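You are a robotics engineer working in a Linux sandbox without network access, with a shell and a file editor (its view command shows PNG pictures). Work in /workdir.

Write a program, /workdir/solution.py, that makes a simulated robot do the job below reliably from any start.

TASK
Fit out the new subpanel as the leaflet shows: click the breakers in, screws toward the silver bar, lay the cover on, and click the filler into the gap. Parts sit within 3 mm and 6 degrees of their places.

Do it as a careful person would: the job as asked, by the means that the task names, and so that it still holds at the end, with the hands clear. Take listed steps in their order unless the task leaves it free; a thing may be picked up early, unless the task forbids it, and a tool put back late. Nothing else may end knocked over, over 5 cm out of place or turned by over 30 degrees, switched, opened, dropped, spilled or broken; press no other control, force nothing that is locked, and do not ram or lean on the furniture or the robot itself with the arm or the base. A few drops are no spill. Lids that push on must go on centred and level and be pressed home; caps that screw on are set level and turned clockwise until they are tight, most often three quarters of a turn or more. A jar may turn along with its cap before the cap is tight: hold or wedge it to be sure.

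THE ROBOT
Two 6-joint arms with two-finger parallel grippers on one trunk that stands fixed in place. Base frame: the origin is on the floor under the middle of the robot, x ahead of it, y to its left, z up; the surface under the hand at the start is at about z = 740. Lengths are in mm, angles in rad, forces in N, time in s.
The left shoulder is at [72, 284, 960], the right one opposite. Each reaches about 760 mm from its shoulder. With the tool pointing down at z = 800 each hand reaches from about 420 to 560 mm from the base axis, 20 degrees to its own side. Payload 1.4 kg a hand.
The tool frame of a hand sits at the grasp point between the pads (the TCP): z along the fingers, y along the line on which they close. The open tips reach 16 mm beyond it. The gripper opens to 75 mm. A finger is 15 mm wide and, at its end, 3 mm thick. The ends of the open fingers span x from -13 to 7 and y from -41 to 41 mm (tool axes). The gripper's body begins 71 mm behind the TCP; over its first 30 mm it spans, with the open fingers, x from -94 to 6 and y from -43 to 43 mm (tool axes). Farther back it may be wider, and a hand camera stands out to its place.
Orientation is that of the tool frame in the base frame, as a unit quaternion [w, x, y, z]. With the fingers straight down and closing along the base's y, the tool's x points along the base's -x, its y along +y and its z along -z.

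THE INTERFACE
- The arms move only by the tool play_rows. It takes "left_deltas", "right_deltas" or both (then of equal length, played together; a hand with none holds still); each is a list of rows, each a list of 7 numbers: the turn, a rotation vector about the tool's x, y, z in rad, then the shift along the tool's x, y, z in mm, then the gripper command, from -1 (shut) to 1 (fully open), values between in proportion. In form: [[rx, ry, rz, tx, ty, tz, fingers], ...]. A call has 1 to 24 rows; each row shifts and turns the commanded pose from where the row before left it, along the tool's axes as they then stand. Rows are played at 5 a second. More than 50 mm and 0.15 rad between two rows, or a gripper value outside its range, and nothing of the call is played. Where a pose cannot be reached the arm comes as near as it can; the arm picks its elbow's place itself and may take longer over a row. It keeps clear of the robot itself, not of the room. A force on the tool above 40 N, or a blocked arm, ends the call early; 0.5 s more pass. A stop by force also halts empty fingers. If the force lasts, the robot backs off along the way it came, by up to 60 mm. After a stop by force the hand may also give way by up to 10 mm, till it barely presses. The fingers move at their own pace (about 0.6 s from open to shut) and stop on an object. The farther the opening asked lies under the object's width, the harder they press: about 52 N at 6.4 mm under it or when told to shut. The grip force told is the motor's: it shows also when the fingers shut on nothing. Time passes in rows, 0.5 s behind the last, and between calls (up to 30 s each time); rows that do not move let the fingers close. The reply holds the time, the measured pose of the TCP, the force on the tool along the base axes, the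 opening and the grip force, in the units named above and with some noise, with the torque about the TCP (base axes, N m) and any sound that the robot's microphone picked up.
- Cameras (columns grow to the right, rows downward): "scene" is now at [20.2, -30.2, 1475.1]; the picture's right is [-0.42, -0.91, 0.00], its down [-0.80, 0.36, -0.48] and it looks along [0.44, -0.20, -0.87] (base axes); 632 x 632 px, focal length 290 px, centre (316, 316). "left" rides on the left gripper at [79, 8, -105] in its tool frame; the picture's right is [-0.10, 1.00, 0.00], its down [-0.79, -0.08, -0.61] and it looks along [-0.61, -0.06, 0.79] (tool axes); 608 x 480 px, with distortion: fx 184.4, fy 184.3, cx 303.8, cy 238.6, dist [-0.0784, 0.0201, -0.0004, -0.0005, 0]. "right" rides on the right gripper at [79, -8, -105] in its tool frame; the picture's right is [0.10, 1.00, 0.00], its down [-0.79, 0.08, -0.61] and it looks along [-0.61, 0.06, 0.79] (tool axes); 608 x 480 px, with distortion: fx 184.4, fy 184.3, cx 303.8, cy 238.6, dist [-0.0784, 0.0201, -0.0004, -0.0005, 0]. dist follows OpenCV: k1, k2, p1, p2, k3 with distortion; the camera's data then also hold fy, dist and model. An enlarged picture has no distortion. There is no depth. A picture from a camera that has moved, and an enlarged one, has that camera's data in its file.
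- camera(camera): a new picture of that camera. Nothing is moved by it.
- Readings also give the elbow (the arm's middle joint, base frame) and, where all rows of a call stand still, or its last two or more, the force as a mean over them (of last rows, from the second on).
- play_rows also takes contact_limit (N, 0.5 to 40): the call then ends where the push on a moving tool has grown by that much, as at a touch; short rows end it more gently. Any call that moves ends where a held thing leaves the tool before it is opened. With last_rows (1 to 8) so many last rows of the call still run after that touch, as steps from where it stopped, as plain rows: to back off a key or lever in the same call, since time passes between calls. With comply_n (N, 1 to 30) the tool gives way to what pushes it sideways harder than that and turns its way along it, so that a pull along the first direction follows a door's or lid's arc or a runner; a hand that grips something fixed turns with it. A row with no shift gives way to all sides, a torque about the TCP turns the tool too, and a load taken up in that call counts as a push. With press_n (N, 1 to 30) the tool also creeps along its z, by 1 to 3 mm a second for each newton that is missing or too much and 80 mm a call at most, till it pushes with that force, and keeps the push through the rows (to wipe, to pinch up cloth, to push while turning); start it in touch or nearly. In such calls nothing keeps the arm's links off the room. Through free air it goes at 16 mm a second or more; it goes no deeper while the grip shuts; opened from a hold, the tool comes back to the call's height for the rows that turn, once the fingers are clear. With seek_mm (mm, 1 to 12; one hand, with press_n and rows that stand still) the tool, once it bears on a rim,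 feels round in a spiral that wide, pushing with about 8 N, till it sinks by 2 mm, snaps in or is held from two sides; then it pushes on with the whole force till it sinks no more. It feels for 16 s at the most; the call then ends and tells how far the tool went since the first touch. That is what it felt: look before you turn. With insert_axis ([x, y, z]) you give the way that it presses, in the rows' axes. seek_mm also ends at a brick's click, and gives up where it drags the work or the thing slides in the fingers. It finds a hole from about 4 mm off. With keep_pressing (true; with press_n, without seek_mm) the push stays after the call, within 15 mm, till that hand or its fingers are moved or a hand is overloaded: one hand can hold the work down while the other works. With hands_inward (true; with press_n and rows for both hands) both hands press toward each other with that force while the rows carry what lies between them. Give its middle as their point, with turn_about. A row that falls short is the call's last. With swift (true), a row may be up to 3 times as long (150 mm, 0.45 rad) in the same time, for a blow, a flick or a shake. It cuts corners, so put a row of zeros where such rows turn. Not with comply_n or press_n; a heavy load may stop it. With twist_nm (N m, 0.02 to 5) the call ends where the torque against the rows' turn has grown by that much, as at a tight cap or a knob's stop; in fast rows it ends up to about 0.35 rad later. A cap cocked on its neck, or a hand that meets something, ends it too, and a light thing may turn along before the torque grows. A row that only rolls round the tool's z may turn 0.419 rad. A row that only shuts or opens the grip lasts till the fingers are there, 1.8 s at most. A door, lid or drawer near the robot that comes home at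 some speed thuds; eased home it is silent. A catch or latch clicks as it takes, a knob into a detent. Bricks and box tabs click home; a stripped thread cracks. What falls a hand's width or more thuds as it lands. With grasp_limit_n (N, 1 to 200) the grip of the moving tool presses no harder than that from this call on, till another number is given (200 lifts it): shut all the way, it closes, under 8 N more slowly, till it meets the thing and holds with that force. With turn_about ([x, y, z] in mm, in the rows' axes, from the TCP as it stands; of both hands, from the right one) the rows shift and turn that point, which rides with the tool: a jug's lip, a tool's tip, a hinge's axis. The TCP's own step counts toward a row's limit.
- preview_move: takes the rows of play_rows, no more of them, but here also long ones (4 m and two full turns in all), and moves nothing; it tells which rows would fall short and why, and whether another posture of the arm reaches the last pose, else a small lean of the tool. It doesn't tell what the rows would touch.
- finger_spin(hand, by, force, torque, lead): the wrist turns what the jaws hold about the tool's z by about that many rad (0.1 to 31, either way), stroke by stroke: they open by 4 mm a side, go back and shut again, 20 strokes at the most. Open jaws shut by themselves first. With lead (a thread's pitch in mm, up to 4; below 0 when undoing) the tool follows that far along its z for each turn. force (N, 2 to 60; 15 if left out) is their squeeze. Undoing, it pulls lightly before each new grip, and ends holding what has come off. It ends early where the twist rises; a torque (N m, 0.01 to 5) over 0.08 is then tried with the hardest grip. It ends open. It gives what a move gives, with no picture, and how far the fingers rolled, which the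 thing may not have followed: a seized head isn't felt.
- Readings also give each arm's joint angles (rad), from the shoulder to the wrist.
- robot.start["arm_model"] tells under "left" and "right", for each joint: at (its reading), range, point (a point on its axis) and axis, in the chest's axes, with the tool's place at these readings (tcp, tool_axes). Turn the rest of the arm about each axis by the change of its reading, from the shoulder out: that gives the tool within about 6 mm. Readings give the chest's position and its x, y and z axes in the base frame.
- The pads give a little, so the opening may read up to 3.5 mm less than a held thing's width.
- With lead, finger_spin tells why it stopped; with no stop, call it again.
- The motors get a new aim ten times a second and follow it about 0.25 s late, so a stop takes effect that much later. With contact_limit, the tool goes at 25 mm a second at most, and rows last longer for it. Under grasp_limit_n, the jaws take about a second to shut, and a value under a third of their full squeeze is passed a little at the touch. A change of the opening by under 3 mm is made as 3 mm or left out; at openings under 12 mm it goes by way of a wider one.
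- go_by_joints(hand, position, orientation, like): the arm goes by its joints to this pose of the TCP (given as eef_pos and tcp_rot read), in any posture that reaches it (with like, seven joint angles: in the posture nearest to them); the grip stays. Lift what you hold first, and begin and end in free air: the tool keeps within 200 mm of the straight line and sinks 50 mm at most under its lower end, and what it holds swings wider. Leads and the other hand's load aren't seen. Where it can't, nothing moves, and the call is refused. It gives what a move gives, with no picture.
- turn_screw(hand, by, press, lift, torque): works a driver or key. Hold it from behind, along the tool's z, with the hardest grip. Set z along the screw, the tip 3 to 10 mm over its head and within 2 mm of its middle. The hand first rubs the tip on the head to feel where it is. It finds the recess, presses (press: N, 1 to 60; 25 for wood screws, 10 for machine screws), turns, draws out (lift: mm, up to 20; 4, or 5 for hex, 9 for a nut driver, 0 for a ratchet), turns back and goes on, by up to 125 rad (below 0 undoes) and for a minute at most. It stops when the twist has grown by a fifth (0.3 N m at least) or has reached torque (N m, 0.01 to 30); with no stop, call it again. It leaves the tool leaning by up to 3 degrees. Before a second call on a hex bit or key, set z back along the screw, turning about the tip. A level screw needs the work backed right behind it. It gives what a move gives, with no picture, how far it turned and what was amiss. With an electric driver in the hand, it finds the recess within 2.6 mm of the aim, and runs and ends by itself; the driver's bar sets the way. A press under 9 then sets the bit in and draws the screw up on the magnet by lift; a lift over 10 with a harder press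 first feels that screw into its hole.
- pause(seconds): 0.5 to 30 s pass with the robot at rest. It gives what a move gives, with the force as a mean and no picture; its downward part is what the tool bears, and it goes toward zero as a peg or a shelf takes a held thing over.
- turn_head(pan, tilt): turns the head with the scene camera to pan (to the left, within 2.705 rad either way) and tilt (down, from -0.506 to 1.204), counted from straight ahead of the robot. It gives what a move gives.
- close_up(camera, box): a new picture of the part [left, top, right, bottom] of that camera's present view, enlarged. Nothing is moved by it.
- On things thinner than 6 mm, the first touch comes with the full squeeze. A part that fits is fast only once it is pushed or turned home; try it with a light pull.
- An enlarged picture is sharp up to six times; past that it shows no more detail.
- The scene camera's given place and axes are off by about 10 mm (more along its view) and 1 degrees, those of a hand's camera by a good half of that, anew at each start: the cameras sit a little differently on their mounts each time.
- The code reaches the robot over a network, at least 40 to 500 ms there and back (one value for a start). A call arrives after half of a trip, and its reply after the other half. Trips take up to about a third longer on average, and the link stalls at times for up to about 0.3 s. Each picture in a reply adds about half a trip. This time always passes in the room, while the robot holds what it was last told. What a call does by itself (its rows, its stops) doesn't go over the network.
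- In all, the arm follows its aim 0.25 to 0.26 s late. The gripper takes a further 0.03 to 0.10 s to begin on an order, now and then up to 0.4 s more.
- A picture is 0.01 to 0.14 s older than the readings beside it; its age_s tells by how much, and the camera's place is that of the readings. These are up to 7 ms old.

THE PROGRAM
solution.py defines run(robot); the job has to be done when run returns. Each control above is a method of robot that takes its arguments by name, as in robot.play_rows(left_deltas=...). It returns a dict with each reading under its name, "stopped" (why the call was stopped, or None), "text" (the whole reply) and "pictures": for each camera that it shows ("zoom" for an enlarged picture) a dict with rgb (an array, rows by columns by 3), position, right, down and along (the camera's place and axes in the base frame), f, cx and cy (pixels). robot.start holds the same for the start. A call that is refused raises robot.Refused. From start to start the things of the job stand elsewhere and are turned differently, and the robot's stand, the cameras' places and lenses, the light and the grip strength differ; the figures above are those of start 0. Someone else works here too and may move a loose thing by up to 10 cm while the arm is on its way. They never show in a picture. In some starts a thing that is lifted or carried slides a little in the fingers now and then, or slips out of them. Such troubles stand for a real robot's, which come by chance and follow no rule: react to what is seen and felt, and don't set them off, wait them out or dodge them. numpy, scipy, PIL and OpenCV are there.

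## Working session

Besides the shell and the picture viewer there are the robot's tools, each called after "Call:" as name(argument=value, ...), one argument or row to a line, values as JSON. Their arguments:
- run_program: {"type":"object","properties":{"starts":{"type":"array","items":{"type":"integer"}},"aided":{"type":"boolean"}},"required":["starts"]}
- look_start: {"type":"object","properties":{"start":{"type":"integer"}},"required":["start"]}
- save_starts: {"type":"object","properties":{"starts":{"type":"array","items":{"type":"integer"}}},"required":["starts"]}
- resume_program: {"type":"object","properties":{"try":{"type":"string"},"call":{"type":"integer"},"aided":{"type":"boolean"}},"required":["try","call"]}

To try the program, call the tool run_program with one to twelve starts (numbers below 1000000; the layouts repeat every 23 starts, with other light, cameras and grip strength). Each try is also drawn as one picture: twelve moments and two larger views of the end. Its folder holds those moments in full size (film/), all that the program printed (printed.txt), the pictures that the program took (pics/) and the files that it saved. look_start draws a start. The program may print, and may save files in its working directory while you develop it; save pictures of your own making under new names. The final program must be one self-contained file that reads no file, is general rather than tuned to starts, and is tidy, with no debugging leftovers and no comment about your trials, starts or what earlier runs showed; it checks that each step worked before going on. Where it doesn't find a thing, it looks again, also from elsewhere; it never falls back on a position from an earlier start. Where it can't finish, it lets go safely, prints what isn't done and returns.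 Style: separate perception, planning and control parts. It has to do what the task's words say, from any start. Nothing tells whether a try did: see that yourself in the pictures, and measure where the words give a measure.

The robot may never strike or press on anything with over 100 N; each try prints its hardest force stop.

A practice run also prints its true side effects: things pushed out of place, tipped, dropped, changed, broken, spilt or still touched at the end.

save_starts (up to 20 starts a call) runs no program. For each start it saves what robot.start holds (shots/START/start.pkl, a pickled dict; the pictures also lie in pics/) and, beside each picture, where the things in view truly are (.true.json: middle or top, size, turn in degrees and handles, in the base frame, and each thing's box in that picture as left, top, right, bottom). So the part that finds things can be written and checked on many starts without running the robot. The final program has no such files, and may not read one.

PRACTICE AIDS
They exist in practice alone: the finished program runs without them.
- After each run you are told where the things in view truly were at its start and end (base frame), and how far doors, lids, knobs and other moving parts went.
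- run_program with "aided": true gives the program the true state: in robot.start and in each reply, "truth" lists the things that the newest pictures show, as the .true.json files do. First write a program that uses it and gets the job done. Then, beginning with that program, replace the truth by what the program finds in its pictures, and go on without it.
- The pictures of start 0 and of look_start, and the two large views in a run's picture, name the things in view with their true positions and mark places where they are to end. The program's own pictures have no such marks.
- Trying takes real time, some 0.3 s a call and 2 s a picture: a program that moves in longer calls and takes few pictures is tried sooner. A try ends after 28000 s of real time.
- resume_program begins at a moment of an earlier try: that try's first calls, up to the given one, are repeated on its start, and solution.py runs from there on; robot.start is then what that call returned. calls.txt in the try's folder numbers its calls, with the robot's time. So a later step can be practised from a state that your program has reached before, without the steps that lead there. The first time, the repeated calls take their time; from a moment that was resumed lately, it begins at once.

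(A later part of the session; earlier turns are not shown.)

```bash
cd /workdir && cat src/n_skills.py; cat tmp/cfg_adopt.py; cat tmp/dev.py
```

```text
# ======================================================================================
# Control: what the hands do. Each skill ends in free air, also when it fails.
# ======================================================================================

class Hands:
    def __init__(self, link, site, eyes):
        self.link, self.site, self.eyes, self.arms = link, site, eyes, site.arms
        self.rng, self.parked = np.random.default_rng(0), {}

    def holder(self):
        return next((arm for arm in self.arms if arm.load is not None), None)

    def travel(self, arm, goal, onward=()):
        """Go round everything to a pose, and straight on from there."""
        spheres = hand_spheres(max(arm.opening, arm.read("finger_gap")))
        if arm.load is not None:
            body = filled(arm.load.shape)
            spheres = np.concatenate([spheres, np.column_stack([apply(arm.hold, body[:, :3]), body[:, 3]])])
        self.parked.pop(arm, None)
        for detours in range(3):
            path = find_path(arm, self.site.obstacles(), spheres, goal, self.rng, 2 * detours)
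            if path is None:
                arm.follow([self.highest(arm, backed(arm.pose(), 15), 30)], 12)
                break
            for k in range(0, len(path), 12):
                arm.follow(path[k:k + 12])
            if gap(arm.pose(), goal)[0] < 35:
                arm.settle(goal, 2.5, 1.5)
                return arm.follow(onward, 12)
        raise Setback(f"no free way for the {arm.side} hand")

    def park(self, arm, swing=80.0):
        if self.parked.get(arm) != swing:
            R = rot_z(swing if arm.side == "left" else -swing)
            self.travel(arm, pose(R @ DOWN, arm.kin.base * [1, 1, 0] + R @ [240, 0, 1000]))
            self.parked[arm] = swing

    def make_way(self, arm):
        for other in self.arms:
            if other is not arm and other not in self.parked:
                self.park(other)

    def highest(self, arm, T, height):
        """The pose as high over T as the arm gets, up to a height."""
        poses = np.array([raised(T, h) for h in np.linspace(height, 0, 7)])
        _, reach, turn, _ = arm.solve(poses)
        return poses[np.argmax((reach > 3) & (turn > 0.04))]

    def hover(self, arm, T, height):
        self.make_way(arm)
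        self.travel(arm, self.highest(arm, T, height))

    def lookout(self, arm, point):
        """A pose from which the hand's camera has a point of the table in sight, clear of the fingers; or None."""
        turns = [rot_z(heading(point - arm.kin.base)) @ rot_y(-tilt) @ DOWN for tilt in range(0, 61, 10)]
        poses = np.array([pose(R, point - R @ (arm.mount[:3, 3] + distance * unit([-0.15, 0, 1])))
                          for distance in range(320, 900, 60) for R in turns])
        _, reach, turn, _ = arm.solve(poses)
        good = (reach > 10) & (turn > 0.25) & (self.site.obstacles().room(poses, hand_spheres(OPEN), cap=60) > 50)
        return poses[good.argmax()] if good.any() else None

    def view(self, arm, point):
        lookout = self.lookout(arm, point)
        if lookout is None:
            raise Setback(f"the {arm.side} hand gets no view of the table")
        arm.opening = OPEN
        self.hover(arm, lookout, 0)

    def find(self, arm, thing, view=None, least=0.4):
        view = self.eyes.look(arm, thing, view, least)
        if view is None:
            if thing is not self.site.panel and thing is not self.site.cover:
                thing.lose(thing.middle)
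            raise Setback(f"the {thing.kind} is not where it was")
        return view

    def find_load(self, arm, view=None):
        if self.eyes.look_in_hand(arm, view) is None:
            arm.still(3)
            if self.eyes.look_in_hand(arm, None, 4.0) is None:
                raise Setback(f"cannot make out how the {arm.load.kind} sits in the hand")

    def calibrate(self, arm):
        """Learn the camera's place on the hand and the arm's errors, by looking at the panel."""
        found = False
        for offset in ([-80, 60, 0], [40, -60, 0]):
            self.view(arm, self.site.panel.middle + offset)
            found = found or calibrate_mount(arm)
            self.find(arm, self.site.panel)

    def close_in(self, arm, tool, grasp):
        """Bring the open fingers the last bit of the way to tool(), and shut them."""
        arm.settle(tool(16), 1.0, 1.0)
        if arm.follow([tool()], 5, contact_limit=20):
            raise Setback("the fingers met something on the way in")
        arm.settle(tool())
        arm.set_opening(0)
        if not grasp.narrowest < arm.read("finger_gap") < grasp.width + 1.5:
            raise Setback("the fingers missed their hold")

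    def pick(self, arm, part, grasp):
        """Pick a part up, unless a closer look shows that the grasp does not suit."""
        tool = lambda back=0.0: backed(part.T @ grasp.T, back)
        arm.opening, planned = grasp.opening, part.T
        suits = lambda: (gap(planned, part.T)[1] < 45
                         and workable(arm, self.site.obstacles_beside(part), tool(), arm.opening))
        self.hover(arm, tool(BACK_OFF), 50)
        part.loosen(5, 4)
        self.find(arm, part)
        if not suits():
            return
        self.travel(arm, tool(BACK_OFF), [tool(16)])
        try:
            self.find(arm, part)
            if not suits():
                return arm.follow([backed(arm.pose(), BACK_OFF)], 12)
            self.close_in(arm, tool, grasp)
        except Setback:
            grasp.penalty += 0.3
            self.let_go(arm, grasp)
            raise
        arm.load, arm.grasp, arm.hold, part.anchor = part, grasp, inv(grasp.T), None
        arm.shift(25 * EZ, 8)
        self.find_load(arm)
        if part.astray:
            arm.follow([self.highest(arm, arm.pose(), 70)], 8)

    def let_go(self, arm, grasp):
        arm.load = None
        arm.set_opening(grasp.opening)
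        clear = raised(arm.pose(), 7)
        arm.follow([clear, backed(clear, BACK_OFF - 5)], 7)

    def let_down(self, arm, place):
        """Lower the load till it touches the table, and let go of it. Gives the pose that it had then."""
        tool = lambda: place @ inv(arm.hold)
        self.hover(arm, raised(tool(), 25), 0)
        self.find_load(arm)
        arm.follow([raised(tool(), 10)], 8)
        arm.settle(raised(tool(), 10), 1.5, 1.0)
        if arm.feel_down(tool(), 4, 12) > 9:
            arm.shift(30 * EZ)
            raise Setback(f"something is under the {arm.load.kind}")
        arm.bear(1.5)
        reached = arm.pose() @ arm.hold
        arm.load.lose(apply(reached, arm.load.shape.middle))
        self.let_go(arm, arm.grasp)
        return reached

    def set_down(self, arm, place):
        part, reached = arm.load, self.let_down(arm, place)
        part.put(shifted(place, (reached - place)[:3, 3] * [1, 1, 0]), 5, 4)
        self.find(arm, part)

    def shove_along(self, arm, start, way):
        if arm.feel_down(start, 10) > 4:
            raise Setback("the fingers do not get down beside what they are to push")
        for part in np.array_split(way, -(-len(way) // 3)):
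            arm.follow(part, 8)
        arm.settle(way[-1], 2.0, 2.0)
        arm.bear(0)
        arm.bear(0)
        arm.shift(5 * unit((start - way[-1])[:3, 3]))

    def drag_along(self, arm, start, way, press=7.0):
        if not -20 < arm.feel_down(start, 0, 21) < 2:
            raise Setback("the fingers do not come down on what they are to drag")
        height = arm.pose()[2, 3]
        for T in [arm.pose()] * 3 + way + way[-1:]:
            here = arm.pose()[2, 3]
            if here < height - 8:
                break
            arm.follow([raised(T, here - T[2, 3] - 0.55 * (press - arm.read("force")[2]))], 8)
        arm.relax()

    def push(self, thing, arm, drags, tools, expected):
        """Slide a thing with the shut fingers along some tool poses. Gives False if it no longer lies as planned."""
        planned = thing.T
        arm.opening = 0.0
        as_planned = lambda: np.all(np.less(gap(planned, thing.T), 20))
        self.hover(arm, tools[0], 30)
        thing.loosen(4, 3)
        self.find(arm, thing)
        if as_planned():
            self.travel(arm, thing.T @ inv(planned) @ tools[0])
            self.find(arm, thing)
        if not as_planned():
            return False
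        start, *way = thing.T @ inv(planned) @ np.array(tools[1:])
        expected = thing.T @ inv(planned) @ expected
        arm.follow([raised(start, 22)], 8)
        arm.settle(raised(start, 22), 1.0, 1.0)
        try:
            if drags:
                self.drag_along(arm, start, way)
            else:
                self.shove_along(arm, start, way)
        finally:
            arm.shift(45 * EZ)
        self.find_pushed(arm, thing, thing.T, expected)
        return True

    def find_pushed(self, arm, thing, before, expected):
        """Find a thing that may have gone all the way with a stroke, or hardly at all."""
        assume = lambda share: thing.put(blend(before, expected, share), 6 + 0.25 * gap(before, expected)[0], 10)
        assume(0.8)
        self.view(arm, thing.middle)
        for share in (0.15, 0.7):
            if self.eyes.look(arm, thing, least=0.5):
                return
            assume(share)
        self.find(arm, thing)

    def sight(self, arm, seat):
        """Find the panel round a seat, and the load, in one picture."""
        corners = arm.load.shape.corners
        points = np.concatenate([apply(self.site.panel.T @ seat, corners), apply(arm.pose() @ arm.hold, corners)])
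        self.find_load(arm, self.find(arm, self.site.panel, self.eyes.shoot(arm, points, 40), 0.3))

    def lower_into(self, arm, seat, stages, beyond=0.0):
        """Lower the load by stages of (offset along the row, height), with a look at each. Gives the height left."""
        panel = self.site.panel
        tool = lambda aside, height: panel.T @ shifted(seat, [aside, 0, height]) @ inv(arm.hold)
        self.hover(arm, tool(*stages[0]), 0)
        panel.loosen(3, 2)
        self.find(arm, panel)
        self.find_load(arm)
        for (_, height), (aside, lower) in zip(stages, stages[1:]):
            arm.settle(tool(aside, height), 0.5, 0.3)
            left = arm.feel_down(tool(aside, lower), *((0, 0) if lower else (height, beyond)))
            if left > 3.5 or not lower:
                return left + lower
            arm.settle(tool(aside, lower), 1.0, 0.5, 1)
            self.sight(arm, seat)

    def press_home(self, arm, clicks, most=36.0):
        """Push down till more clicks than some count have been heard, then take the push away."""
        for force in [*np.arange(6, most, 2.5), most, most]:
            if self.link.clicks > clicks:
                break
            arm.bear(force)
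        arm.relax()

    def resists_pull(self, arm):
        height = arm.pose()[2, 3]
        for _ in range(4):
            arm.bear(-7)
            if arm.pose()[2, 3] > height + 4:
                return False
        arm.relax()
        return True

    def install(self, arm, seat, stages, catch, bias):
        """Put the load in its seat and let go, or else lift it out again. Gives whether it went in.

        It is pressed only if it sinks lower than its catch. The tries aim off along the line of sight, which is judged
        worst, round some bias toward the camera.
        """
        part, panel = arm.load, self.site.panel
        height = lambda: (inv(panel.T @ seat) @ arm.pose() @ arm.hold)[2, 3]
        nearer = unit((seat @ inv(arm.hold) @ arm.mount)[:3, 2] * [-1, -1, 0]) * [1.2, 2.5, 0]
        for aim in bias + np.array([0, 1, -1, 0, 1.8]):
            before = self.link.clicks
            try:
                left = self.lower_into(arm, shifted(seat, aim * nearer), stages, 0 if catch else 6)
                pressed = catch and left < catch
                if pressed:
                    self.press_home(arm, before)
                    home = self.link.clicks > before or self.resists_pull(arm)
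                else:
                    arm.bear(1.5)
                    home = not catch and left < 3
                if home:
                    self.site.attach(part, seat)
                    self.let_go(arm, arm.grasp)
                    return True
            finally:
                if arm.load is not None and height() < stages[0][1] - 5:
                    arm.shift((stages[0][1] - height()) * EZ, 8)
            if pressed and part is self.site.filler:
                break  # Its handle is so small that a push may have turned it in the fingers.
        arm.grasp.penalty += 1.0
        return False

    def press_again(self, arm, grasp, seat):
        """Take hold of a part in its seat and push it home once more."""
        panel = self.site.panel
        tool = lambda back=0.0: backed(panel.T @ seat @ grasp.T, back)
        arm.opening = grasp.opening
        self.hover(arm, tool(BACK_OFF), 30)
        panel.loosen(3, 2)
        self.find(arm, panel)
        self.travel(arm, tool(BACK_OFF), [tool(16)])
        try:
            self.find(arm, panel)
            self.close_in(arm, tool, grasp)
            self.press_home(arm, self.link.clicks, 28)
        finally:
            self.let_go(arm, grasp)
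ADOPT={40:(1416.9,(544,-71,-89)),52:(None,(462,-52,-93))}
def true_rel(job):
    t=job.link.last.get('truth') or []; t=t['things'] if isinstance(t,dict) else t
    g=lambda n:next((x for x in t if x['name']==n and 'centre' in x),None)
    f,p,c=g('filler plate'),g('new subpanel'),g('subpanel cover')
    if not (f and p and c): return ''
    R=rot_z(-p['yaw'] if 'yaw' in p else -p['turn']); seat=filler_seat(job.site.gap_slot)[:3,3]
    a=R@(np.array(f['centre'])-p['centre']); b=R@(np.array(c['centre'])-p['centre'])
    return 'TRUE %s tilt %s cover %s'%(a-[seat[0],seat[1],47],f.get('tilt'),b-[0,0,36])
_rel=rel
def rel(a): return _rel(a)+' '+true_rel(_S['job'])
def run(robot):
    n=40 if abs(robot.start['time']-1416.9)<1 else 52
    class R: start=pickle.load(open(f'/workdir/shots/{n}/start.pkl','rb'))
    _S['job']=job=Job(R); job.link.robot=robot; job.link.last.update(robot.start); site=job.site
    site.take_plan({1.5:'double',3:'twenty',4:'fifteen',5:'ground fault',6:'twenty',7:'filler',8:'fifteen',9:'fifteen',10:'twenty'})
    x,y,h=ADOPT[n][1]; site.panel.put(pose(rot_z(h),[x,y,740]),8,2)
    for slot,kind in site.plan.items(): site.attach(site.loose(kind)[0],breaker_seat(slot))
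    site.attach(site.cover,COVER_SEAT); job.link.clicks=8
    try:
        job.attempt(job.prepare); job.panel_judged=site.panel.T; job.slots=list(site.plan)
        log(str(job.link.last.get('truth'))[:900])
        CFG.get('then',Job.run)(job)
    except Exception: log(traceback.format_exc()); _print(traceback.format_exc()[-500:])
import pickle,time,os,sys,types,traceback,functools
np.set_printoptions(precision=1,suppress=True,linewidth=200)
CFG=dict(resume=None,stop=None)
_S=dict(n=0,calls=0,job=None,t0=time.time(),tag='')
_F=[]
def log(*a):
    if not _F: _F.append(open('log.txt','w'))
    _print('[%d %.0f]'%(_S['calls'],_S['job'].link.last['time'] if _S['job'] else 0),*a,file=_F[0],flush=True)
import builtins
_print=builtins.print
def print(*a): log('PRINT',*a); _print('[%d]'%_S['calls'],*[str(x)[:110] for x in a])
_call=Link.call
def call(self,name,**k):
    r=_call(self,name,**k); _S['calls']+=1
    if name=='play_rows':
        side='left' if 'left_deltas' in k else 'right'
        heard=[l for l in r['text'].split('\n') if l.startswith('heard')]
        if (r['stopped'] and 'as much as' not in r['stopped']) or heard: log('   !',side,r['stopped'],heard,r[side+'_force'],r[side+'_finger_gap'])
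    return r
Link.call=call
_bf=Eyes.best_fit
def best_fit(self,view,shape,T,spread,pivot,solids,slides=()):
    fit=_bf(self,view,shape,T,spread,pivot,solids,slides); _S['fit']=fit
    if view.width<1000:
        _S['n']+=1
        im=(255*(view.rgb/255.)**.7).astype(np.uint8).copy()
        for p in Edges(view,shape,fit.T,3,solids).pixels: cv2.circle(im,tuple(np.round(p*16).astype(int)),12,(0,255,0),-1,cv2.LINE_AA,4)
        cv2.putText(im,'#%d %s %.2f'%(_S['n'],_S['tag'],fit.score),(5,18),0,.6,(255,0,0),2)
        cv2.imwrite('n%03d.jpg'%_S['n'],im[:,:,::-1],[1,80])
    _S['txt']='#%d sc %.2f least %.2f merit %.2f moved %s %.1fdeg'%(_S['n'],fit.score,fit.quality,fit.merit,twist_between(T,fit.T,pivot)[:3],gap(T,fit.T)[1])
    return fit
Eyes.best_fit=best_fit
_look=Eyes.look
def truth_of(thing,p):
    t=_S['job'].link.last.get('truth')
    if not t: return ''
    t=t['things'] if isinstance(t,dict) else t
    t=[x for x in t if 'centre' in x and (thing.kind.split()[0] in x['name'] if thing.kind!='panel' else x['name']=='new subpanel')]
    if not t: return ' T:unseen'
    x=min(t,key=lambda x:np.linalg.norm(np.array(x['centre'])-p)); d=np.array(x['centre'])-p
    return ' T:%s tilt%s'%(d[:2].round(),x['tilt']) if np.linalg.norm(d[:2])>14 else ''
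def look(self,sensor,thing,view=None,least=0.4):
    _S['tag']=thing.kind; v=_look(self,sensor,thing,view,least); x=''
    if isinstance(thing,Breaker):
        x='sure %.1f %.2f'%(thing.sure_of_ends,thing.sure_of_nose)
        if v is not None and isinstance(sensor,Arm):
            m=colour_misfits(v,thing.shape,thing.T,self.screens(sensor,v,thing)); x+=' col '+' '.join('%s%.1f'%(k[0],m[k]) for k in m)
    log('    look',getattr(sensor,'side','head'),thing.kind,_S['txt'],x,truth_of(thing,thing.middle) if isinstance(sensor,Arm) else '','' if v is not None else 'FAILED'); return v
Eyes.look=look
_lih=Eyes.look_in_hand
def lih(self,arm,view=None,doubt=1.0):
    _S['tag']='hand '+arm.load.kind; v=_lih(self,arm,view,doubt); D=inv(arm.grasp.T)@inv(arm.hold)
    log('    inhand',_S['txt'],'off nominal',D[:3,3],np.degrees(rotvec(D[:3,:3])),'' if v is not None else 'FAILED'); return v
Eyes.look_in_hand=lih
def desc(g):
    if abs(g.T[0,1])>.9 and g.width>20: return 'W%s/%d'%(g.T[1:3,2].round(1),g.area)
    d=g.T[:3,2]; return ('N%+.0f'%np.degrees(np.arctan2(-d[0]-d[1],-d[2])) if g.width<51 else 'H')+'/%d'%g.area
def wrap_(cls,name,before=None,after=None):
    f=getattr(cls,name)
    def g(self,*a,**k):
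        if before: before(self,*a,**k)
        r=f(self,*a,**k)
        if after: after(self,r,*a,**k)
        return r
    setattr(cls,name,g)
wrap_(Hands,'pick',lambda s,a,p,g:log('  pick',a.side,p.kind,desc(g),p.middle))
wrap_(Hands,'let_down',lambda s,a,P:(_S.pop('seat',0),None)[1] or log('  set_down',a.side,apply(P,a.load.shape.middle),P[2,:3]))
wrap_(Hands,'push',lambda s,t,a,dr,tools,e:log('  drag' if dr else '  push',a.side,t.kind,t.middle,'->',apply(e,t.shape.middle),'at',apply(inv(t.T),apply(tools[1],PAD))),lambda s,r,t,*a:log('  pushed to',t.middle,'%.0f'%heading(t.T[:3,0])))
wrap_(Hands,'install',lambda s,a,seat,*r:(_S.update(seat=seat),log('  install',a.side,a.load.kind,desc(a.grasp))))
def rel(a): 
    D=inv(_S['job'].site.panel.T@_S['seat'])@a.pose()@a.hold; return '%s %s'%(D[:3,3],np.degrees(rotvec(D[:3,:3])))
wrap_(Hands,'sight',None,lambda s,r,a,seat:log('    rel',rel(a)))
wrap_(Hands,'lower_into',None,lambda s,r,a,*x:log('    lowered',rel(a),'F',a.read('force')))
wrap_(Hands,'press_home',None,lambda s,r,a,*x:log('    pressed',s.link.clicks,rel(a) if a.load else '','F',a.read('force')))
wrap_(Hands,'press_again',lambda s,a,g,seat:log('  press_again',a.side,desc(g),seat[:3,3]))
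wrap_(Arm,'feel_down',None,lambda s,r,*a:log('    feel left %.1f'%r,s.read('force')))
wrap_(Arm,'bear',None,lambda s,r,f:log('      bear %.1f'%f,s.read('force'),s.read('wrist_torque'),rel(s) if s.load is not None and 'seat' in _S else ''))
wrap_(Job,'look_near',lambda s,p:log('  look_near',p))
wrap_(Arm,'set_opening',None,lambda s,r,o:log('    opening %.0f ->'%o,s.read('finger_gap'),s.read('force')))
wrap_(Job,'look_for_fallen',lambda s,t,p:(_S.update(hunted=t),log('  look_for_fallen',t.kind,t.lost_near)))
_finds=Hunt.finds
def finds(self,seats):
    t0=time.time(); job=_S['job']; r=_finds(self,seats); _S['n']+=1; kind=_S['hunted'].kind
    t=job.link.last.get('truth') or []; t=t['things'] if isinstance(t,dict) else t; t=[x for x in t if 'centre' in x and kind.split()[0] in x['name']]
    v=self.change.view
    pickle.dump(dict(rgb=self.view.rgb,f=self.view.f,centre=self.view.centre,cam=self.view.T,kind=kind,solids=self.solids,spot=self.spot,truth=t,seats=seats,map=(self.change.map*127).astype(np.int8),plan=(v.f,v.centre,v.T),
        blocks=[(b.low,b.high,x.T@b.frame) for x in job.site.placed() for b in x.shape.blocks],found=r),open('h%03d.pkl'%_S['n'],'wb'))
    im=(255*(self.view.rgb/255.)**.7).astype(np.uint8).copy()
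    for fs,c in zip(r,((0,255,0),)):
        for p in Edges(self.view,self.shape,fs[1],3,self.solids).pixels: cv2.circle(im,tuple(np.round(p*16).astype(int)),12,c,-1,cv2.LINE_AA,4)
    cv2.imwrite('n%03d.jpg'%_S['n'],im[:,:,::-1],[1,80])
    t=min(t,key=lambda x:np.linalg.norm(np.array(x['centre'])-self.spot),default=None)
    log('    hunt #%d %.0fs'%(_S['n'],time.time()-t0),self.spot[:2].round(),t and 'T:%s t%.0f'%(np.round(t['centre']),t['tilt']),*['| %.2f %s t%.0f'%(w,apply(T,self.shape.middle).round(),np.degrees(np.arccos(T[2,2]))) for w,T in r[:3]]); return r
Hunt.finds=finds
wrap_(Eyes,'choose',lambda s,a,t,f:_S.update(tag='choose'),lambda s,r,a,t,f:log('    choose',r is not None,t.middle,'t%.0f'%np.degrees(np.arccos(min(t.T[2,2],1))),t.astray))
_follow=Arm.follow
def follow(self,poses,step=40.,turn=7.,**k):
    r=_follow(self,poses,step,turn,**k)
    if len(poses) and step>=40:
        d,a=gap(self.pose(),poses[-1])
        if d>8 or a>3: log('    path end error %.1f mm %.1f deg'%(d,a),self.side,poses[0][:3,3],poses[-1][:3,3],self.pose()[:3,3],len(poses),self.joints().round(2).tolist(),[l for l in self.link.last['text'].split('\n') if not l.startswith(('left','right','chest','head','time'))])
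    return r
Arm.follow=follow
_cm=calibrate_mount
def calibrate_mount(arm):
    r=_cm(arm); log('  mount',arm.side,r,(arm.mount-arm.mount_told)[:3,3],'%.1f'%gap(arm.mount,arm.mount_told)[1]); return r
def _module():
    m=types.ModuleType('sol'); m.__dict__.update(globals()); sys.modules['sol']=m
    for c in list(globals().values()):
        if isinstance(c,type) and c.__module__==__name__: c.__module__='sol'
def save(job,name):
    _module(); r=job.link.robot; job.link.robot=None; [os.remove(f) for f in os.listdir('.') if f.startswith('ck_secure')]; job.link.last.pop('pictures',None)
    pickle.dump((job,_S['calls']),open(name,'wb')); job.link.robot=r
class Stop(Exception): pass
_att=Job.attempt
def attempt(self,step,*a):
    name=step.__name__+''.join('%g'%x for x in a if np.isscalar(x))
    if self.slots and name in ('prepare','make_panel_handy','choose_order'): return True
    log('STEP',name,'real %.0f'%(time.time()-_S['t0'])); save(self,'ck_%s.pkl'%name)
    if name==CFG['stop']: raise Stop
    return _att(self,step,*a)
Job.attempt=attempt
wrap_(Job,'look_round',None,lambda s,r:log('  survey',[(t.kind[:3],t.middle[:2].round().astype(int).tolist()) for t in s.site.placed()]))
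def run(robot):
    if CFG.get('main'): _S['job']=job=Job(robot); return CFG['main'](job)
    if isinstance(CFG['resume'],list):
        when=lambda p:[float(l.split()[1][:-1]) for l in open('/workdir/runs/'+p.split('/')[0]+'/log.txt') if 'STEP '+p.split('ck_')[1][:-4]+' ' in l][-1]
        CFG['resume']=min(CFG['resume'],key=lambda p:abs(when(p)-robot.start['time']))
    if CFG['resume']:
        _module(); job,_S['calls']=pickle.load(open('/workdir/runs/'+CFG['resume'],'rb')); job.link.robot=robot; job.link.last.update(robot.start); job.site.routers.clear()
    else: job=Job(robot)
    _S['job']=job
    try: job.run(); print('FINISHED real %.0f'%(time.time()-_S['t0']))
    except Stop: log('stopped')
    except Exception: log(traceback.format_exc()); _print(traceback.format_exc()[-500:]); save(job,'ck_fail.pkl')
```

```bash
cd /workdir && cat src/h_eyes.py; sed -n 1,90p src/k2_hunt.py; grep -n "def confirm" -A22 src/k_survey.py; grep -n "def find_large" -A30 src/k_survey.py
```

```text
# ======================================================================================
# Perception: keeping track of things
# ======================================================================================

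RESTING = np.r_[0.3, 0.3, 0.4, np.radians([0.3, 0.3, 0.3])]
NO_SOLIDS = np.zeros((0, 6, 4))


def zoom_box(lens, local, least):
    """The part of a picture that holds some points given in the camera's frame."""
    size = np.array([lens.width, lens.height], float)
    pixels = np.clip(lens.pixels(local[local[:, 2] > 0.35 * np.linalg.norm(local, axis=1)]), 0, size)
    if not len(pixels):
        return None
    share = np.clip((np.ptp(pixels, axis=0) / size).max(), least, 0.9)
    middle = np.clip((pixels.min(0) + pixels.max(0)) / 2, share * size / 2, (1 - share / 2) * size)
    return [*(middle - share * size / 2), *(middle + share * size / 2)]


def padded(points, margin):
    return (points[:, None] + margin * np.concatenate([np.eye(3), -np.eye(3)])).reshape(-1, 3)


def calibrate_mount(arm):
    """Find the camera's true place on the hand from the outline of the fingers."""
    view = arm.snapshot([204, 170, 404, 328])
    view.T, outline = arm.mount_told, finger_outline(arm.read("finger_gap"))
    depths = [pose(None, view.T[:3, 2] * d) for d in range(-18, 19, 3)]
    fit = max((fit_shape(view, outline, T, freedom(6, 0.4), (8, 4, 3), pivot=view.T[:3, 3], prior=np.eye(4))
               for _, T in EdgeMaps(view, 3).best_shifts(outline, depths, 80)[:4]), key=lambda f: f.score)
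    if fit.score > 0.6:
        arm.mount = inv(fit.T) @ arm.mount_told
    return fit.score > 0.6


class Eyes:
    """Keeps the belief about the things in step with what the cameras see."""

    def __init__(self, belief, things):
        self.belief, self.things = belief, things
        self.rng = np.random.default_rng(0)

    def screens(self, sensor, view, but):
        """Solids that may hide a thing from a camera."""
        solids = [sensor.screens(view, but)]
        for thing in self.things:
            if thing is not but and thing.anchor is not None:
                solids.append(moved_solids(thing.shape.solids, thing.T, 1.0))
        return np.concatenate(solids)

    def is_free(self, point):
        """Whether a point of the table lies outside the footprints of all known things."""
        footprints = [cv2.convexHull(t.corners[:, :2].astype(np.float32)) for t in self.things if t.anchor is not None]
        return all(cv2.pointPolygonTest(footprint, point[:2].tolist(), True) < -6 for footprint in footprints)

    def shoot(self, arm, points, margin):
        camera = arm.pose() @ arm.mount
        return arm.snapshot(zoom_box(arm.lens, apply(inv(camera), padded(points, margin)), 0.25))

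    def doubt(self, sensor, thing):
        return np.linalg.norm(self.belief.relation(sensor, thing, RESTING)[1][:, :3], 2)

    def best_fit(self, view, shape, T, spread, pivot, solids, slides=()):
        """The best fit within the spread round a pose; slides are tried along a shape that repeats in x."""
        refine = lambda start, reaches: fit_shape(view, shape, start, spread, reaches, solids, pivot, T)
        span = 3.5 * np.linalg.norm(spread[:, :3], 2) * view.f[0] / np.linalg.norm(pivot - view.T[:3, 3])
        starts = [T]
        if span > 8:
            trials = [T] + [nudged(T, x @ spread, pivot) for x in self.rng.normal(size=(24 if span < 60 else 60, 6))]
            starts += [found for _, found in EdgeMaps(view, 3).best_shifts(shape, trials, min(span, 150), solids)[:3]]
        fits = [refine(start, (8, 4, 3)) for start in starts]
        fit = max((f for f in fits if f.sought > 0.35 * max(g.sought for g in fits)), key=lambda f: f.merit)
        if len(slides) and fit.score:
            poses = [shifted(fit.T, fit.T[:3, 0] * d) for d in slides]
            best = poses[Edges(view, shape, fit.T, 0, solids).ratings(poses).argmax()]
            fit = max(fit, refine(best, (3, 2)), key=lambda f: f.merit)
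        return fit

    def look(self, sensor, thing, view=None, least=0.4):
        """Find a resting thing near where it is expected. Gives the picture, or None if it is not there."""
        if view is None:
            view = self.shoot(sensor, thing.corners, 20 + 2.5 * self.doubt(sensor, thing))
        solids = self.screens(sensor, view, thing)
        slides = np.arange(-30, 30.1, 0.75) if thing.kind == "panel" else ()
        for last in (False, True):
            H, spread = self.belief.relation(sensor, thing, RESTING)
            fit = self.best_fit(view, thing.shape, thing.T, spread, thing.middle, solids, slides)
            if last or fit.merit < 0.2 or not thing.reconsider(view, fit, solids):
                break
        if fit.merit < least:
            return None
        self.belief.absorb(H, spread, fit.step, fit.information)
        sensor.aim(view)
        thing.examine(view, self.screens(sensor, view, thing))
        return view

    def choose(self, arm, thing, finds):
        """Of some (worth, pose) finds at one spot, put a thing at the one that a hand's camera bears out best."""
        view = self.shoot(arm, apply(finds[0][1], thing.shape.corners), 45)
        solids, totals = self.screens(arm, view, thing), []
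        for worth, T in finds:
            thing.put(T, 8, 5, astray=True)
            spread = self.belief.relation(arm, thing, RESTING)[1]
            fit = self.best_fit(view, thing.shape, T, spread, thing.middle, solids)
            totals.append(worth + fit.merit + fit.found)
        T = finds[int(np.argmax(totals))][1]
        level = levelled(thing.shape, T)
        thing.put(T if level is None else level, 8, 5, astray=level is None)
        thing.forget()
        return view if max(totals) > 2.0 else None

    def look_in_hand(self, arm, view=None, doubt=1.0):
        """Find how the load sits between the fingers."""
        shape = arm.load.shape
        if view is None:
            view = self.shoot(arm, apply(arm.pose() @ arm.hold, shape.corners), 15)
        spread = freedom((2 * doubt, 0.4, 2 * doubt), (1, 3 * doubt, 1), view.tool[:3, :3])
        fit = self.best_fit(view, shape, view.tool @ arm.hold, spread, apply(view.tool, PAD),
                            self.screens(arm, view, arm.load))
        if fit.merit < 0.35:
            return None
        arm.hold = inv(view.tool) @ fit.T
        return view
# ======================================================================================
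# Perception: finding a thing that has fallen
# ======================================================================================

def novelty(old, new):
    """How much each pixel speaks for (up to 1) or against (down to -1) something new that hides what was there."""
    step = new - old
    had, differs = (blurred(np.square(tone - blurred(tone, 3)).sum(2), 1.5) for tone in (old, step))
    beyond_shade = np.square(blurred(step - np.minimum(step.mean(2, keepdims=True), 0), 1)).sum(2)
    altered = np.maximum(differs / (differs + 0.5 * had + 0.005), beyond_shade / (beyond_shade + 0.09))
    kept = np.maximum(had / (had + 3 * differs + 0.005), 0.6 * np.exp(-100 * blurred(np.square(step).sum(2), 1)))
    return altered - kept


class Record:
    """A plan view, with the things known in it."""

    def __init__(self, view, things):
        self.view, self.states = view, {thing: (thing.shape, thing.T) for thing in things}
        self.outlines = {thing: view.project(thing.corners) for thing in things}

    def shows(self, thing):
        """Whether it still shows a thing as that is now."""
        shape, T = self.states[thing]
        return shape is thing.shape and mismatch(shape, T, thing.T) < 10


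class Change:
    """What is unaccounted for between two records: what is new, and what has stayed where a lost thing was."""

    def __init__(self, before, now, panel):
        self.view, size = now.view, now.view.tone.shape[:2]
        was, lies = before.outlines[panel], now.outlines[panel]
        slide = np.linalg.lstsq(np.insert(was, 2, 1, 1), lies[:len(was)], rcond=None)[0].T
        slid = cv2.warpAffine(before.view.tone, slide, size[::-1])
        self.map = novelty(np.where(outline_mask(size, lies)[..., None], slid, before.view.tone), now.view.tone)
        for thing in before.outlines.keys() - now.outlines.keys():
            mask = outline_mask(size, before.outlines[thing])
            self.map[mask] = np.maximum(-self.map[mask], 0)
        for thing, outline in now.outlines.items():
            if thing is not panel and np.abs(outline - before.outlines.get(thing, 0)).max() > 3:
                self.map[outline_mask(size, outline)] = 0

    def at(self, points):
        return self.view.sample(self.map, self.view.project(points))

    def spots(self, near, size):
        """The points round a place where most is new over a stretch of some size."""
        offsets = np.array(cells(range(-360, 361, 6), range(-360, 361, 6)))
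        points = np.insert(near[:2] + offsets, 2, TABLE + 40, 1)
        amounts = self.view.sample(blurred(np.maximum(self.map - 0.2, 0), size / 5), self.view.project(points))
        amounts *= np.exp(-np.linalg.norm(offsets, axis=1) / 400) * (points[:, 0] > Survey.NEAREST)
        points = points[np.argsort(-amounts)[:np.count_nonzero(amounts > 0.05)]]
        return points[distinct(points, 0.7 * size)[:4]]


def ways_to_lie(step=12.0):
    """Turns spread evenly over all that there are."""
    count = int(4 * np.pi / np.radians(step) ** 2)
    tilts = np.degrees(np.arccos(1 - 2 * (np.arange(count) + 0.5) / count))
    leans = [rot_y(tilt) @ rot_z(137.508 * k) for k, tilt in enumerate(tilts)]
    return np.array([rot_z(yaw) @ lean for lean in leans for yaw in np.arange(0, 360, step)])


class Hunt:
    """One search of a close view, round a spot that has changed, for a thing in any pose on top of others."""

    def __init__(self, view, change, spot, thing, solids, room):
        self.view, self.change, self.spot, self.solids, self.room = view, change, spot, solids, room
        self.shape, self.size, self.eye = thing.shape, thing.shape.size, view.T[:3, 3]
        turns = ways_to_lie()
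        self.turns = turns[turns[:, 2, 2] > 0.75] if thing.kind == "cover" else turns[turns[:, 2, 0] > 0]
        steps = np.linspace(-0.8, 0.8, 60) * self.size
        floor = view.on_plane(view.project(spot + np.insert(cells(steps, steps), 2, 0, 1)), TABLE)
        self.ground = floor + hindrance(floor, self.eye, solids)[:, None] * (self.eye - floor)
        self.news = change.at(floor) / np.maximum(change.at(floor), 0).sum()

    def explains(self, T):
        """The share of what is new that the thing would account for at a pose, less what speaks against it."""
        return self.news @ blocked(self.ground, self.eye, moved_solids(self.shape.solids, T))

    def borne(self, T):
        """The poses along the line of sight through one pose at which something bears the thing, more or less."""
        ray = unit(apply(T, self.shape.middle) - self.eye)
        poses = shifted(np.tile(T, (42, 1, 1)), np.outer(np.arange(-110, 100, 5), ray))
        free = self.room(poses) > np.array([[-0.02], [-0.09]]) * self.size
        return poses[:-1][(free[:, :-1] & ~free[:, 1:]).any(0)]

    def guesses(self):
        """Rough poses that suit the picture's edges and what is new in it, best first."""
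87:    def confirm(self, thing):
88-        """Whether a thing is where it is believed to be."""
89-        if self.eyes.look(self.sensor, thing, self.picture) is None:
90-            return False
91-        self.erase(padded(thing.corners, 0 if isinstance(thing, Breaker) else 3))
92-        return True
93-
94-    def sweep(self, maps, shape, rest, headings, centres, span):
95-        """Likely poses of a shape round some spots of the table, best first."""
96-        found = []
97-        for x, y in centres:
98-            poses = [shifted(spun(rest, shape.middle, h), [x, y, 0]) for h in headings]
99-            found += maps.best_shifts(shape, poses, span, None, EZ)[:5]
100-        poses = [T for _, T in sorted(found, key=lambda f: -f[0])]
101-        return [poses[k] for k in distinct([apply(T, shape.middle) for T in poses], 30)]
102-
103-    def polish(self, shape, poses, span):
104-        """The best fit on the table near any of some poses."""
105-        solids = self.screens()
106-        fits = [fit_shape(self.view, shape, T, freedom((8, 8, 1.5), (0.5, 0.5, 5)), (7, 4, 3), solids)
107-                for _, T in self.fine.best_shifts(shape, poses, span, solids, EZ)[:2]]
108-        if not fits:
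109-            return 0.0, poses[0]
115:    def find_large(self, thing):
116-        rest, centres = pose(None, TABLE * EZ), cells((400, 680), range(-800, 600, 300))
117-        poses = self.sweep(self.coarse, thing.shape, rest, range(0, 360, 6), centres, 180)
118-        turns = [a + b for a in (0, -4, -2, 2, 4) for b in (0, 180)]
119-        fits = [self.polish(thing.shape, [spun(T, thing.shape.middle, a) for a in turns], 25) for T in poses[:4]]
120-        inner = thing.shape.middle + 0.6 * (thing.shape.corners - thing.shape.middle)
121-        fits = [(score, T) for score, T in fits if all(self.eyes.is_free(point) for point in apply(T, inner))]
122-        if fits:
123-            self.adopt(thing, max(fits, key=lambda f: f[0])[1])
124-
125-    def find_leaflet(self, thing, guesses):
126-        """It stands too tall for the plan view, so each guess gets a picture of its own."""
127-        for T in guesses:
128-            thing.put(T, 30, 5)
129-            if self.eyes.look(self.sensor, thing, self.sensor.close_up(padded(thing.corners, 50)), least=0.7):
130-                self.sensor.aim(self.picture)
131-                return self.erase(thing.corners)
132-            thing.lose()
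133-
134-    def adopt(self, thing, T):
135-        thing.put(T, 20, 5)
136-        thing.forget()
137-        if not self.confirm(thing):
138-            thing.lose()
139-
140-    def small_fits(self, shapes, rests, limit):
141-        """For likely spots one after the other, the best score, shape and pose."""
142-        lists = [self.sweep(self.fine, shapes[0], resting(shapes[0], R), range(0, 360, 15), self.small_cells, self.span)
143-                 for R in rests[:2]]
144-        spots = [apply(T, shapes[0].middle) for rank in itertools.zip_longest(*lists) for T in rank if T is not None]
145-        spots = [spot for spot in spots if spot[0] > self.NEAREST]
```

```bash
cd /workdir && cat src/d_parts.py; grep -n "def filler_grasps" -B2 -A25 src/*.py; grep -n "^class Thing" -A70 src/f_belief.py
```

```text
# ======================================================================================
# The parts of the job, each in its own frame (z up from its base)
# ======================================================================================

TABLE = 740.0
PITCH, HALF_FIN = 25.4, 0.5
SLOT_FLOOR, SLOT_LINE = 17.0, 15.0
SLOTS = np.arange(1, 11)
UPRIGHT, ON_SIDE, ON_END, UPSIDE_DOWN, ON_HANDLE = np.eye(3), rot_y(90), rot_x(90), rot_x(180), rot_y(129)
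FILLER_RESTS = (UPRIGHT, ON_SIDE, UPSIDE_DOWN, ON_HANDLE)


def sym(half):
    return (-half, half)


def slot_x(number):
    return (number - 5.5) * PITCH


def resting(shape, R, spot=(0, 0)):
    """The pose in which a shape, turned by R, rests on the table with its middle over a spot."""
    middle, lowest = R @ shape.middle, (shape.corners @ R.T)[:, 2].min()
    return pose(R, [spot[0] - middle[0], spot[1] - middle[1], TABLE - lowest])


def levelled(shape, T):
    """The pose flat on the table that T is close to, or None."""
    up = np.round(T[2, :3])
    if np.abs(up).sum() != 1:
        return None
    level = resting(shape, T[:3, :3] @ rot(np.cross(up, T[2, :3])), apply(T, shape.middle))
    height = (apply(T, shape.middle) - apply(level, shape.middle))[2]
    return level if gap(T, level)[1] < 4 and abs(height) < 12 else None


def tipped(shape, ups):
    """For each way that may be up in a shape's frame, the way that is up once it has rolled to rest on the table."""
    corners = shape.corners - np.average([b.middle for b in shape.blocks], 0, [b.half.prod() for b in shape.blocks])
    for _ in range(120):
        lowest = corners[(ups @ corners.T).argmin(1)]
        ups = unit(ups + 0.02 * unit(lowest - ups * np.sum(ups * lowest, 1, keepdims=True)))
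    return ups


def panel_shape():
    """x runs from slot 1 to slot 10, y from the silver bar to the copper bar."""
    X, Y, H, wall = 152.9, 100.3, 69.0, 1.5
    blocks = [Block(sym(X), (-Y, wall - Y), (0, H)), Block(sym(X), (Y - wall, Y), (0, H)),
              Block((-X, wall - X), sym(Y), (0, H)), Block((X - wall, X), sym(Y), (0, H)),
              Block(sym(X), sym(Y), (0, 2), trust=0),
              Block(sym(132), (-28, 56), (2, SLOT_FLOOR), trust=0),
              Block(sym(131), (-30, -25.9), (2, 27), trust=0), Block(sym(131), (55.8, 60), (2, 27), trust=0),
              Block(sym(100.2), (-76.1, -64.1), (2, 15.2), trust=0.7)]
    blocks += [Block((x - 10.9, x + 10.9), (62.3, 85.9), (2, 27.2), trust=0.7) for x in (-40, 40)]
    marks = patch(sym(125.2), (32.8, 51.1), SLOT_FLOOR + 0.1, tint=(3, 1, 0))
    for number in SLOTS:
        x = slot_x(number)
        marks += patch((x - 10.8, x + 10.8), (-14.1, 16), SLOT_FLOOR + 0.1, tint=(1, 1, 1))
        blocks.append(Block((x - HALF_FIN, x + HALF_FIN), (34.7, 49.2), (SLOT_FLOOR, 28.8), trust=0.6))
    return Shape(blocks, marks, 5.0)


def breaker_shape(half):
    """x across the poles, y from the screw end to the notched end."""
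    blocks = [Block(sym(half), sym(38), (0, 52), bevel=(0.2, 1.2, 0.2)),
              Block(sym(half), sym(21), (52, 64), bevel=(0.4, 1.2, 0.2)),
              Block(sym(half - 6), (-7.4, 1.4), (64, 75), bevel=0.4)]
    marks = []
    for x in ([0] if half < 20 else sym(PITCH / 2)):
        marks += patch((x - 4.5, x + 4.5), -38.05, (29, 39), side=-1)
    return Shape(blocks, marks, 3.0)


def cover_shape():
    """Laid out like the panel beneath it."""
    X, near, far, wall, plate, top = 131.4, -8.9, 39.4, 1.5, 9.5, 21.3
    blocks = [Block(sym(157), (-105, near + wall), (0, plate)), Block(sym(157), (far - wall, 105), (0, plate)),
              Block((-157, wall - X), sym(105), (0, plate)), Block((X - wall, 157), sym(105), (0, plate)),
              Block(sym(X), (near, near + wall), (plate, top)), Block(sym(X), (far - wall, far), (plate, top)),
              Block((-X, wall - X), (near, far), (plate, top)), Block((X - wall, X), (near, far), (plate, top))]
    return Shape(blocks, patch(sym(86), (-89, -27), plate + 0.1, tint=(1, 0.6, -1.5), trust=1.5), 5.0)


def filler_shape():
    return Shape([Block(sym(12.4), sym(20.9), (0, 10), bevel=(1, 1, 0), trust=0.6),
                  Block(sym(12.4), sym(25), (10, 11.7)),
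                  Block(sym(6), sym(12.8), (11.7, 19.7), bevel=0.3, trust=0.5)], spacing=2.0)


def leaflet_shape():
    """The sheet lies in the plane z = 0, with its stand behind it."""
    return Shape([Block(sym(213), (0, 305), (-100, 0), trust=0)], patch(sym(213), (0, 305), 0.1, tint=(1, 1, 1)), 6.0)


def finger_outline(opening):
    """The fingers' outline as the hand's own camera sees it, in the tool frame."""
    line = np.array([(-45.6, 2.13, -34.76), (-16.27, 0.15, -2.26), (-5.81, -0.08, 8.32), (-1.94, -0.08, 11.88),
                     (7.59, 0.04, 12.31), (7.96, 2.83, 13.19), (8.03, 7.83, -14.9), (8.3, 14.47, -31.33),
                     (7.74, 20.87, -45.55)]) + [0, opening / 2, 0]
    facing = np.array([0.6, 0, -0.8])
    marks = [(a * flip, b * flip, facing, 1.0, np.zeros(3))
             for flip in ([1, 1, 1], [1, -1, 1]) for a, b in zip(line, line[1:])]
    return Shape([Block(sym(1), sym(1), (500, 501), trust=0)], marks, 1.5)
src/j_route.py-94-
src/j_route.py-95-
src/j_route.py:96:def filler_grasps(shape):
src/j_route.py-97-    _, flange, handle = shape.blocks
src/j_route.py-98-    grasps = [grasp for axis, spare in enumerate((10, 14))
src/j_route.py-99-              for grasp in leaning_grasps(handle, axis, (0, 12, 24, 35, 45, 52), 15, [flange], spare)]
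src/j_route.py-100-    return firm(grasps, 45, 80)
src/j_route.py-101-
src/j_route.py-102-
src/j_route.py-103-def odd_filler_grasps(shape):
src/j_route.py-104-    plug, flange, handle = shape.blocks
src/j_route.py-105-    both = Block(*np.stack([flange.low * [1, 1, 0], flange.high], 1))
src/j_route.py-106-    lengthwise = grasps_round(both, 1, [handle], 6)
src/j_route.py-107-    for grasp in lengthwise:
src/j_route.py-108-        grasp.narrowest = 2 * plug.half[1] - 4.5
src/j_route.py-109-        grasp.penalty += 0.2
src/j_route.py-110-    by_handle = leaning_grasps(handle, 1, (65, 78, 90), 17, [flange], 10)
src/j_route.py-111-    return firm(by_handle + grasps_round(plug, 0, [handle], 6) + lengthwise, 40, 90)
src/j_route.py-112-
src/j_route.py-113-
src/j_route.py-114-def shortfall(value, least, ample):
src/j_route.py-115-    """A cost that grows as a margin shrinks, and has no bound under the least one."""
src/j_route.py-116-    return np.where(value < least, np.inf, np.maximum(ample - value, 0) ** 2 / (ample - least) ** 2)
src/j_route.py-117-
src/j_route.py-118-
src/j_route.py-119-def brink(points, spots):
src/j_route.py-120-    """The cost of working near the near edge or the ends of the area that some spots cover."""
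src/j_route.py-121-    inset = np.minimum((points - spots.min(0)).min(1), spots[:, 1].max() - points[:, 1])
39:class Thing:
40-    """Something that rests level on the table, or lies astray in any pose. Its place is unknown until it is put."""
41-
42-    def __init__(self, belief, kind, shape):
43-        self.belief, self.kind, self.shape = belief, kind, shape
44-        self.part, self.anchor, self.lost_near, self.astray = belief.add(np.zeros(6)), None, None, False
45-
46-    def spreads(self, shift, turn):
47-        return np.repeat([shift, np.radians(turn)], 3) * (1 if self.astray else np.array([1, 1, 0, 0, 0, 1]))
48-
49-    def put(self, T, shift=20.0, turn=8.0, astray=False):
50-        self.anchor, self.astray = T, astray
51-        self.belief.fade(self.part, 0.0, self.spreads(shift, turn))
52-
53-    def lose(self, near=None):
54-        self.anchor, self.lost_near = None, self.lost_near if near is None else near
55-
56-    def loosen(self, shift, turn):
57-        self.belief.cov[self.part, self.part] += self.spreads(shift, turn) ** 2
58-
59-    @property
60-    def T(self):
61-        return nudged(self.anchor, self.belief.mean[self.part], apply(self.anchor, self.shape.middle))
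62-
63-    @property
64-    def middle(self):
65-        return apply(self.T, self.shape.middle)
66-
67-    @property
68-    def corners(self):
69-        return apply(self.T, self.shape.corners)
70-
71-    def forget(self):
72-        """Drop what was learnt by reconsider and examine."""
73-
74-    def reconsider(self, view, fit, solids):
75-        """Change over to a look-alike pose if that suits the pictures better. Gives whether it did."""
76-        return False
77-
78-    def examine(self, view, solids):
79-        """Learn from a picture what its outline does not tell."""
80-
81-
82-class Filler(Thing):
83-    """It is so small and dark that only a close view tells on which of its sides it lies."""
84-
85-    def reconsider(self, view, fit, solids):
86-        if self.astray or np.linalg.norm(self.middle - view.T[:3, 3]) > 550:
87-            return False
88-        maps, best = EdgeMaps(view, 3), (fit.quality + 0.03, self.T)
89-        for R, turn in itertools.product(FILLER_RESTS, (-90, 90)):
90-            T = resting(self.shape, rot_z(heading(self.T[:3, 1]) + turn) @ R, self.middle)
91-            for _, start in maps.best_shifts(self.shape, [fit.T @ inv(self.T) @ T], 45, solids):
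92-                quality = fit_shape(view, self.shape, start, freedom(5, (1, 1, 3)), (8, 4, 3), solids).quality
93-                best = max(best, (quality, T), key=lambda entry: entry[0])
94-        if best[1][2, :3] @ self.T[2, :3] > 0.95:
95-            return False
96-        self.put(best[1], 6, 4)
97-        return True
98-
99-
100-def best_twin(view, shape, T, solids, level=True):
101-    """Of the turns that leave a breaker's body in place but not its nose, the one that fits best, and its score."""
102-    body, lowest = shape.blocks[0], lambda P: apply(P, shape.corners)[:, 2].min()
103-    turns = [rot_x(180)] + ([rot_y(90), rot_y(-90)] if body.half[0] > 20 else [])
104-    twins = [pose(R, body.middle - R @ body.middle) for R in turns]
105-    return max([(twin, fit_shape(view, shape, T @ twin, freedom(1, 1), (4, 3), solids).score) for twin in twins
106-                if not level or lowest(T @ twin) > lowest(T) - 3], key=lambda entry: entry[1], default=(None, 0.0))
107-
108-
109-class Breaker(Thing):
```

```bash
cd /workdir && ls runs | tail -15; ls runs/067_start40 runs/067_start40/film; sed -n 1030,1105p runs/067_start40/calls.txt | cut -c1-200; cat runs/067_start40/printed.txt
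```

```text
065_start5
066_start16
066_start17
066_start19
067_start39
067_start40
067_start42
067_start46
067_start47
067_start48
067_start50
067_start51
067_start52
067_start53
067_start54
runs/067_start40:
calls.txt
film
film.png
pics
printed.txt
solution.py

runs/067_start40/film:
00_0s.png
01_54s.png
02_101s.png
03_157s.png
04_248s.png
05_389s.png
06_598s.png
07_778s.png
08_960s.png
09_1121s.png
10_1378s.png
11_1628s.png
1030 1403.3 s play_rows
1031 1404.2 s play_rows
1032 1405.0 s play_rows
1033 1407.5 s play_rows
1034 1409.5 s play_rows
1035 1414.6 s play_rows
1036 1416.9 s play_rows
1037 1418.0 s turn_head
1038 1418.1 s close_up
1039 1418.4 s close_up
1040 1418.6 s close_up
1041 1418.8 s close_up
1042 1419.0 s close_up
1043 1419.3 s close_up
1044 1419.5 s close_up
1045 1419.7 s close_up
1046 1427.2 s play_rows
1047 1431.9 s play_rows
1048 1432.0 s close_up
1049 1433.6 s play_rows
1050 1434.6 s play_rows
1051 1434.8 s close_up
1052 1436.5 s play_rows
1053 1437.4 s play_rows
1054 1438.2 s play_rows
1055 1439.1 s play_rows
1056 1440.5 s play_rows
1057 1442.0 s play_rows
1058 1442.1 s close_up
1059 1445.5 s play_rows
1060 1448.6 s play_rows
1061 1450.1 s play_rows
1062 1450.3 s close_up
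1063 1451.3 s close_up
1064 1452.3 s play_rows
1065 1453.3 s play_rows
1066 1455.1 s play_rows
1067 1456.0 s play_rows
1068 1456.1 s close_up
1069 1457.9 s play_rows
1070 1458.7 s play_rows
1071 1460.0 s play_rows
1072 1460.8 s play_rows
1073 1461.7 s play_rows
1074 1461.8 s close_up
1075 1463.6 s play_rows
1076 1464.5 s play_rows
1077 1465.3 s play_rows
1078 1466.2 s play_rows
1079 1467.0 s play_rows
1080 1467.9 s play_rows
1081 1468.7 s play_rows
1082 1469.6 s play_rows
1083 1470.4 s play_rows
1084 1471.3 s play_rows
1085 1472.1 s play_rows
1086 1473.2 s play_rows
1087 1474.2 s play_rows
1088 1475.1 s play_rows
1089 1476.0 s play_rows
1090 1476.8 s play_rows
1091 1477.7 s play_rows
1092 1478.5 s play_rows
1093 1479.4 s play_rows
1094 1480.2 s play_rows
1095 1481.1 s play_rows
1096 1481.9 s play_rows
1097 1484.6 s play_rows
1098 1489.0 s play_rows
1099 1491.5 s play_rows
1100 1492.7 s turn_head
1101 1492.8 s close_up
1102 1493.0 s close_up
1103 1493.2 s close_up
1104 1493.4 s close_up
1105 1493.7 s close_up
Setback: the twenty is not where it was
Setback: the ground fault slipped out of the fingers
Setback: the right arm was held up
Setback: not found: panel
Setback: not found: panel
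Setback: not found: panel
Setback: not found: panel
Setback: not found: panel
Setback: not found: panel
Not done, still to go in: the filler.
```

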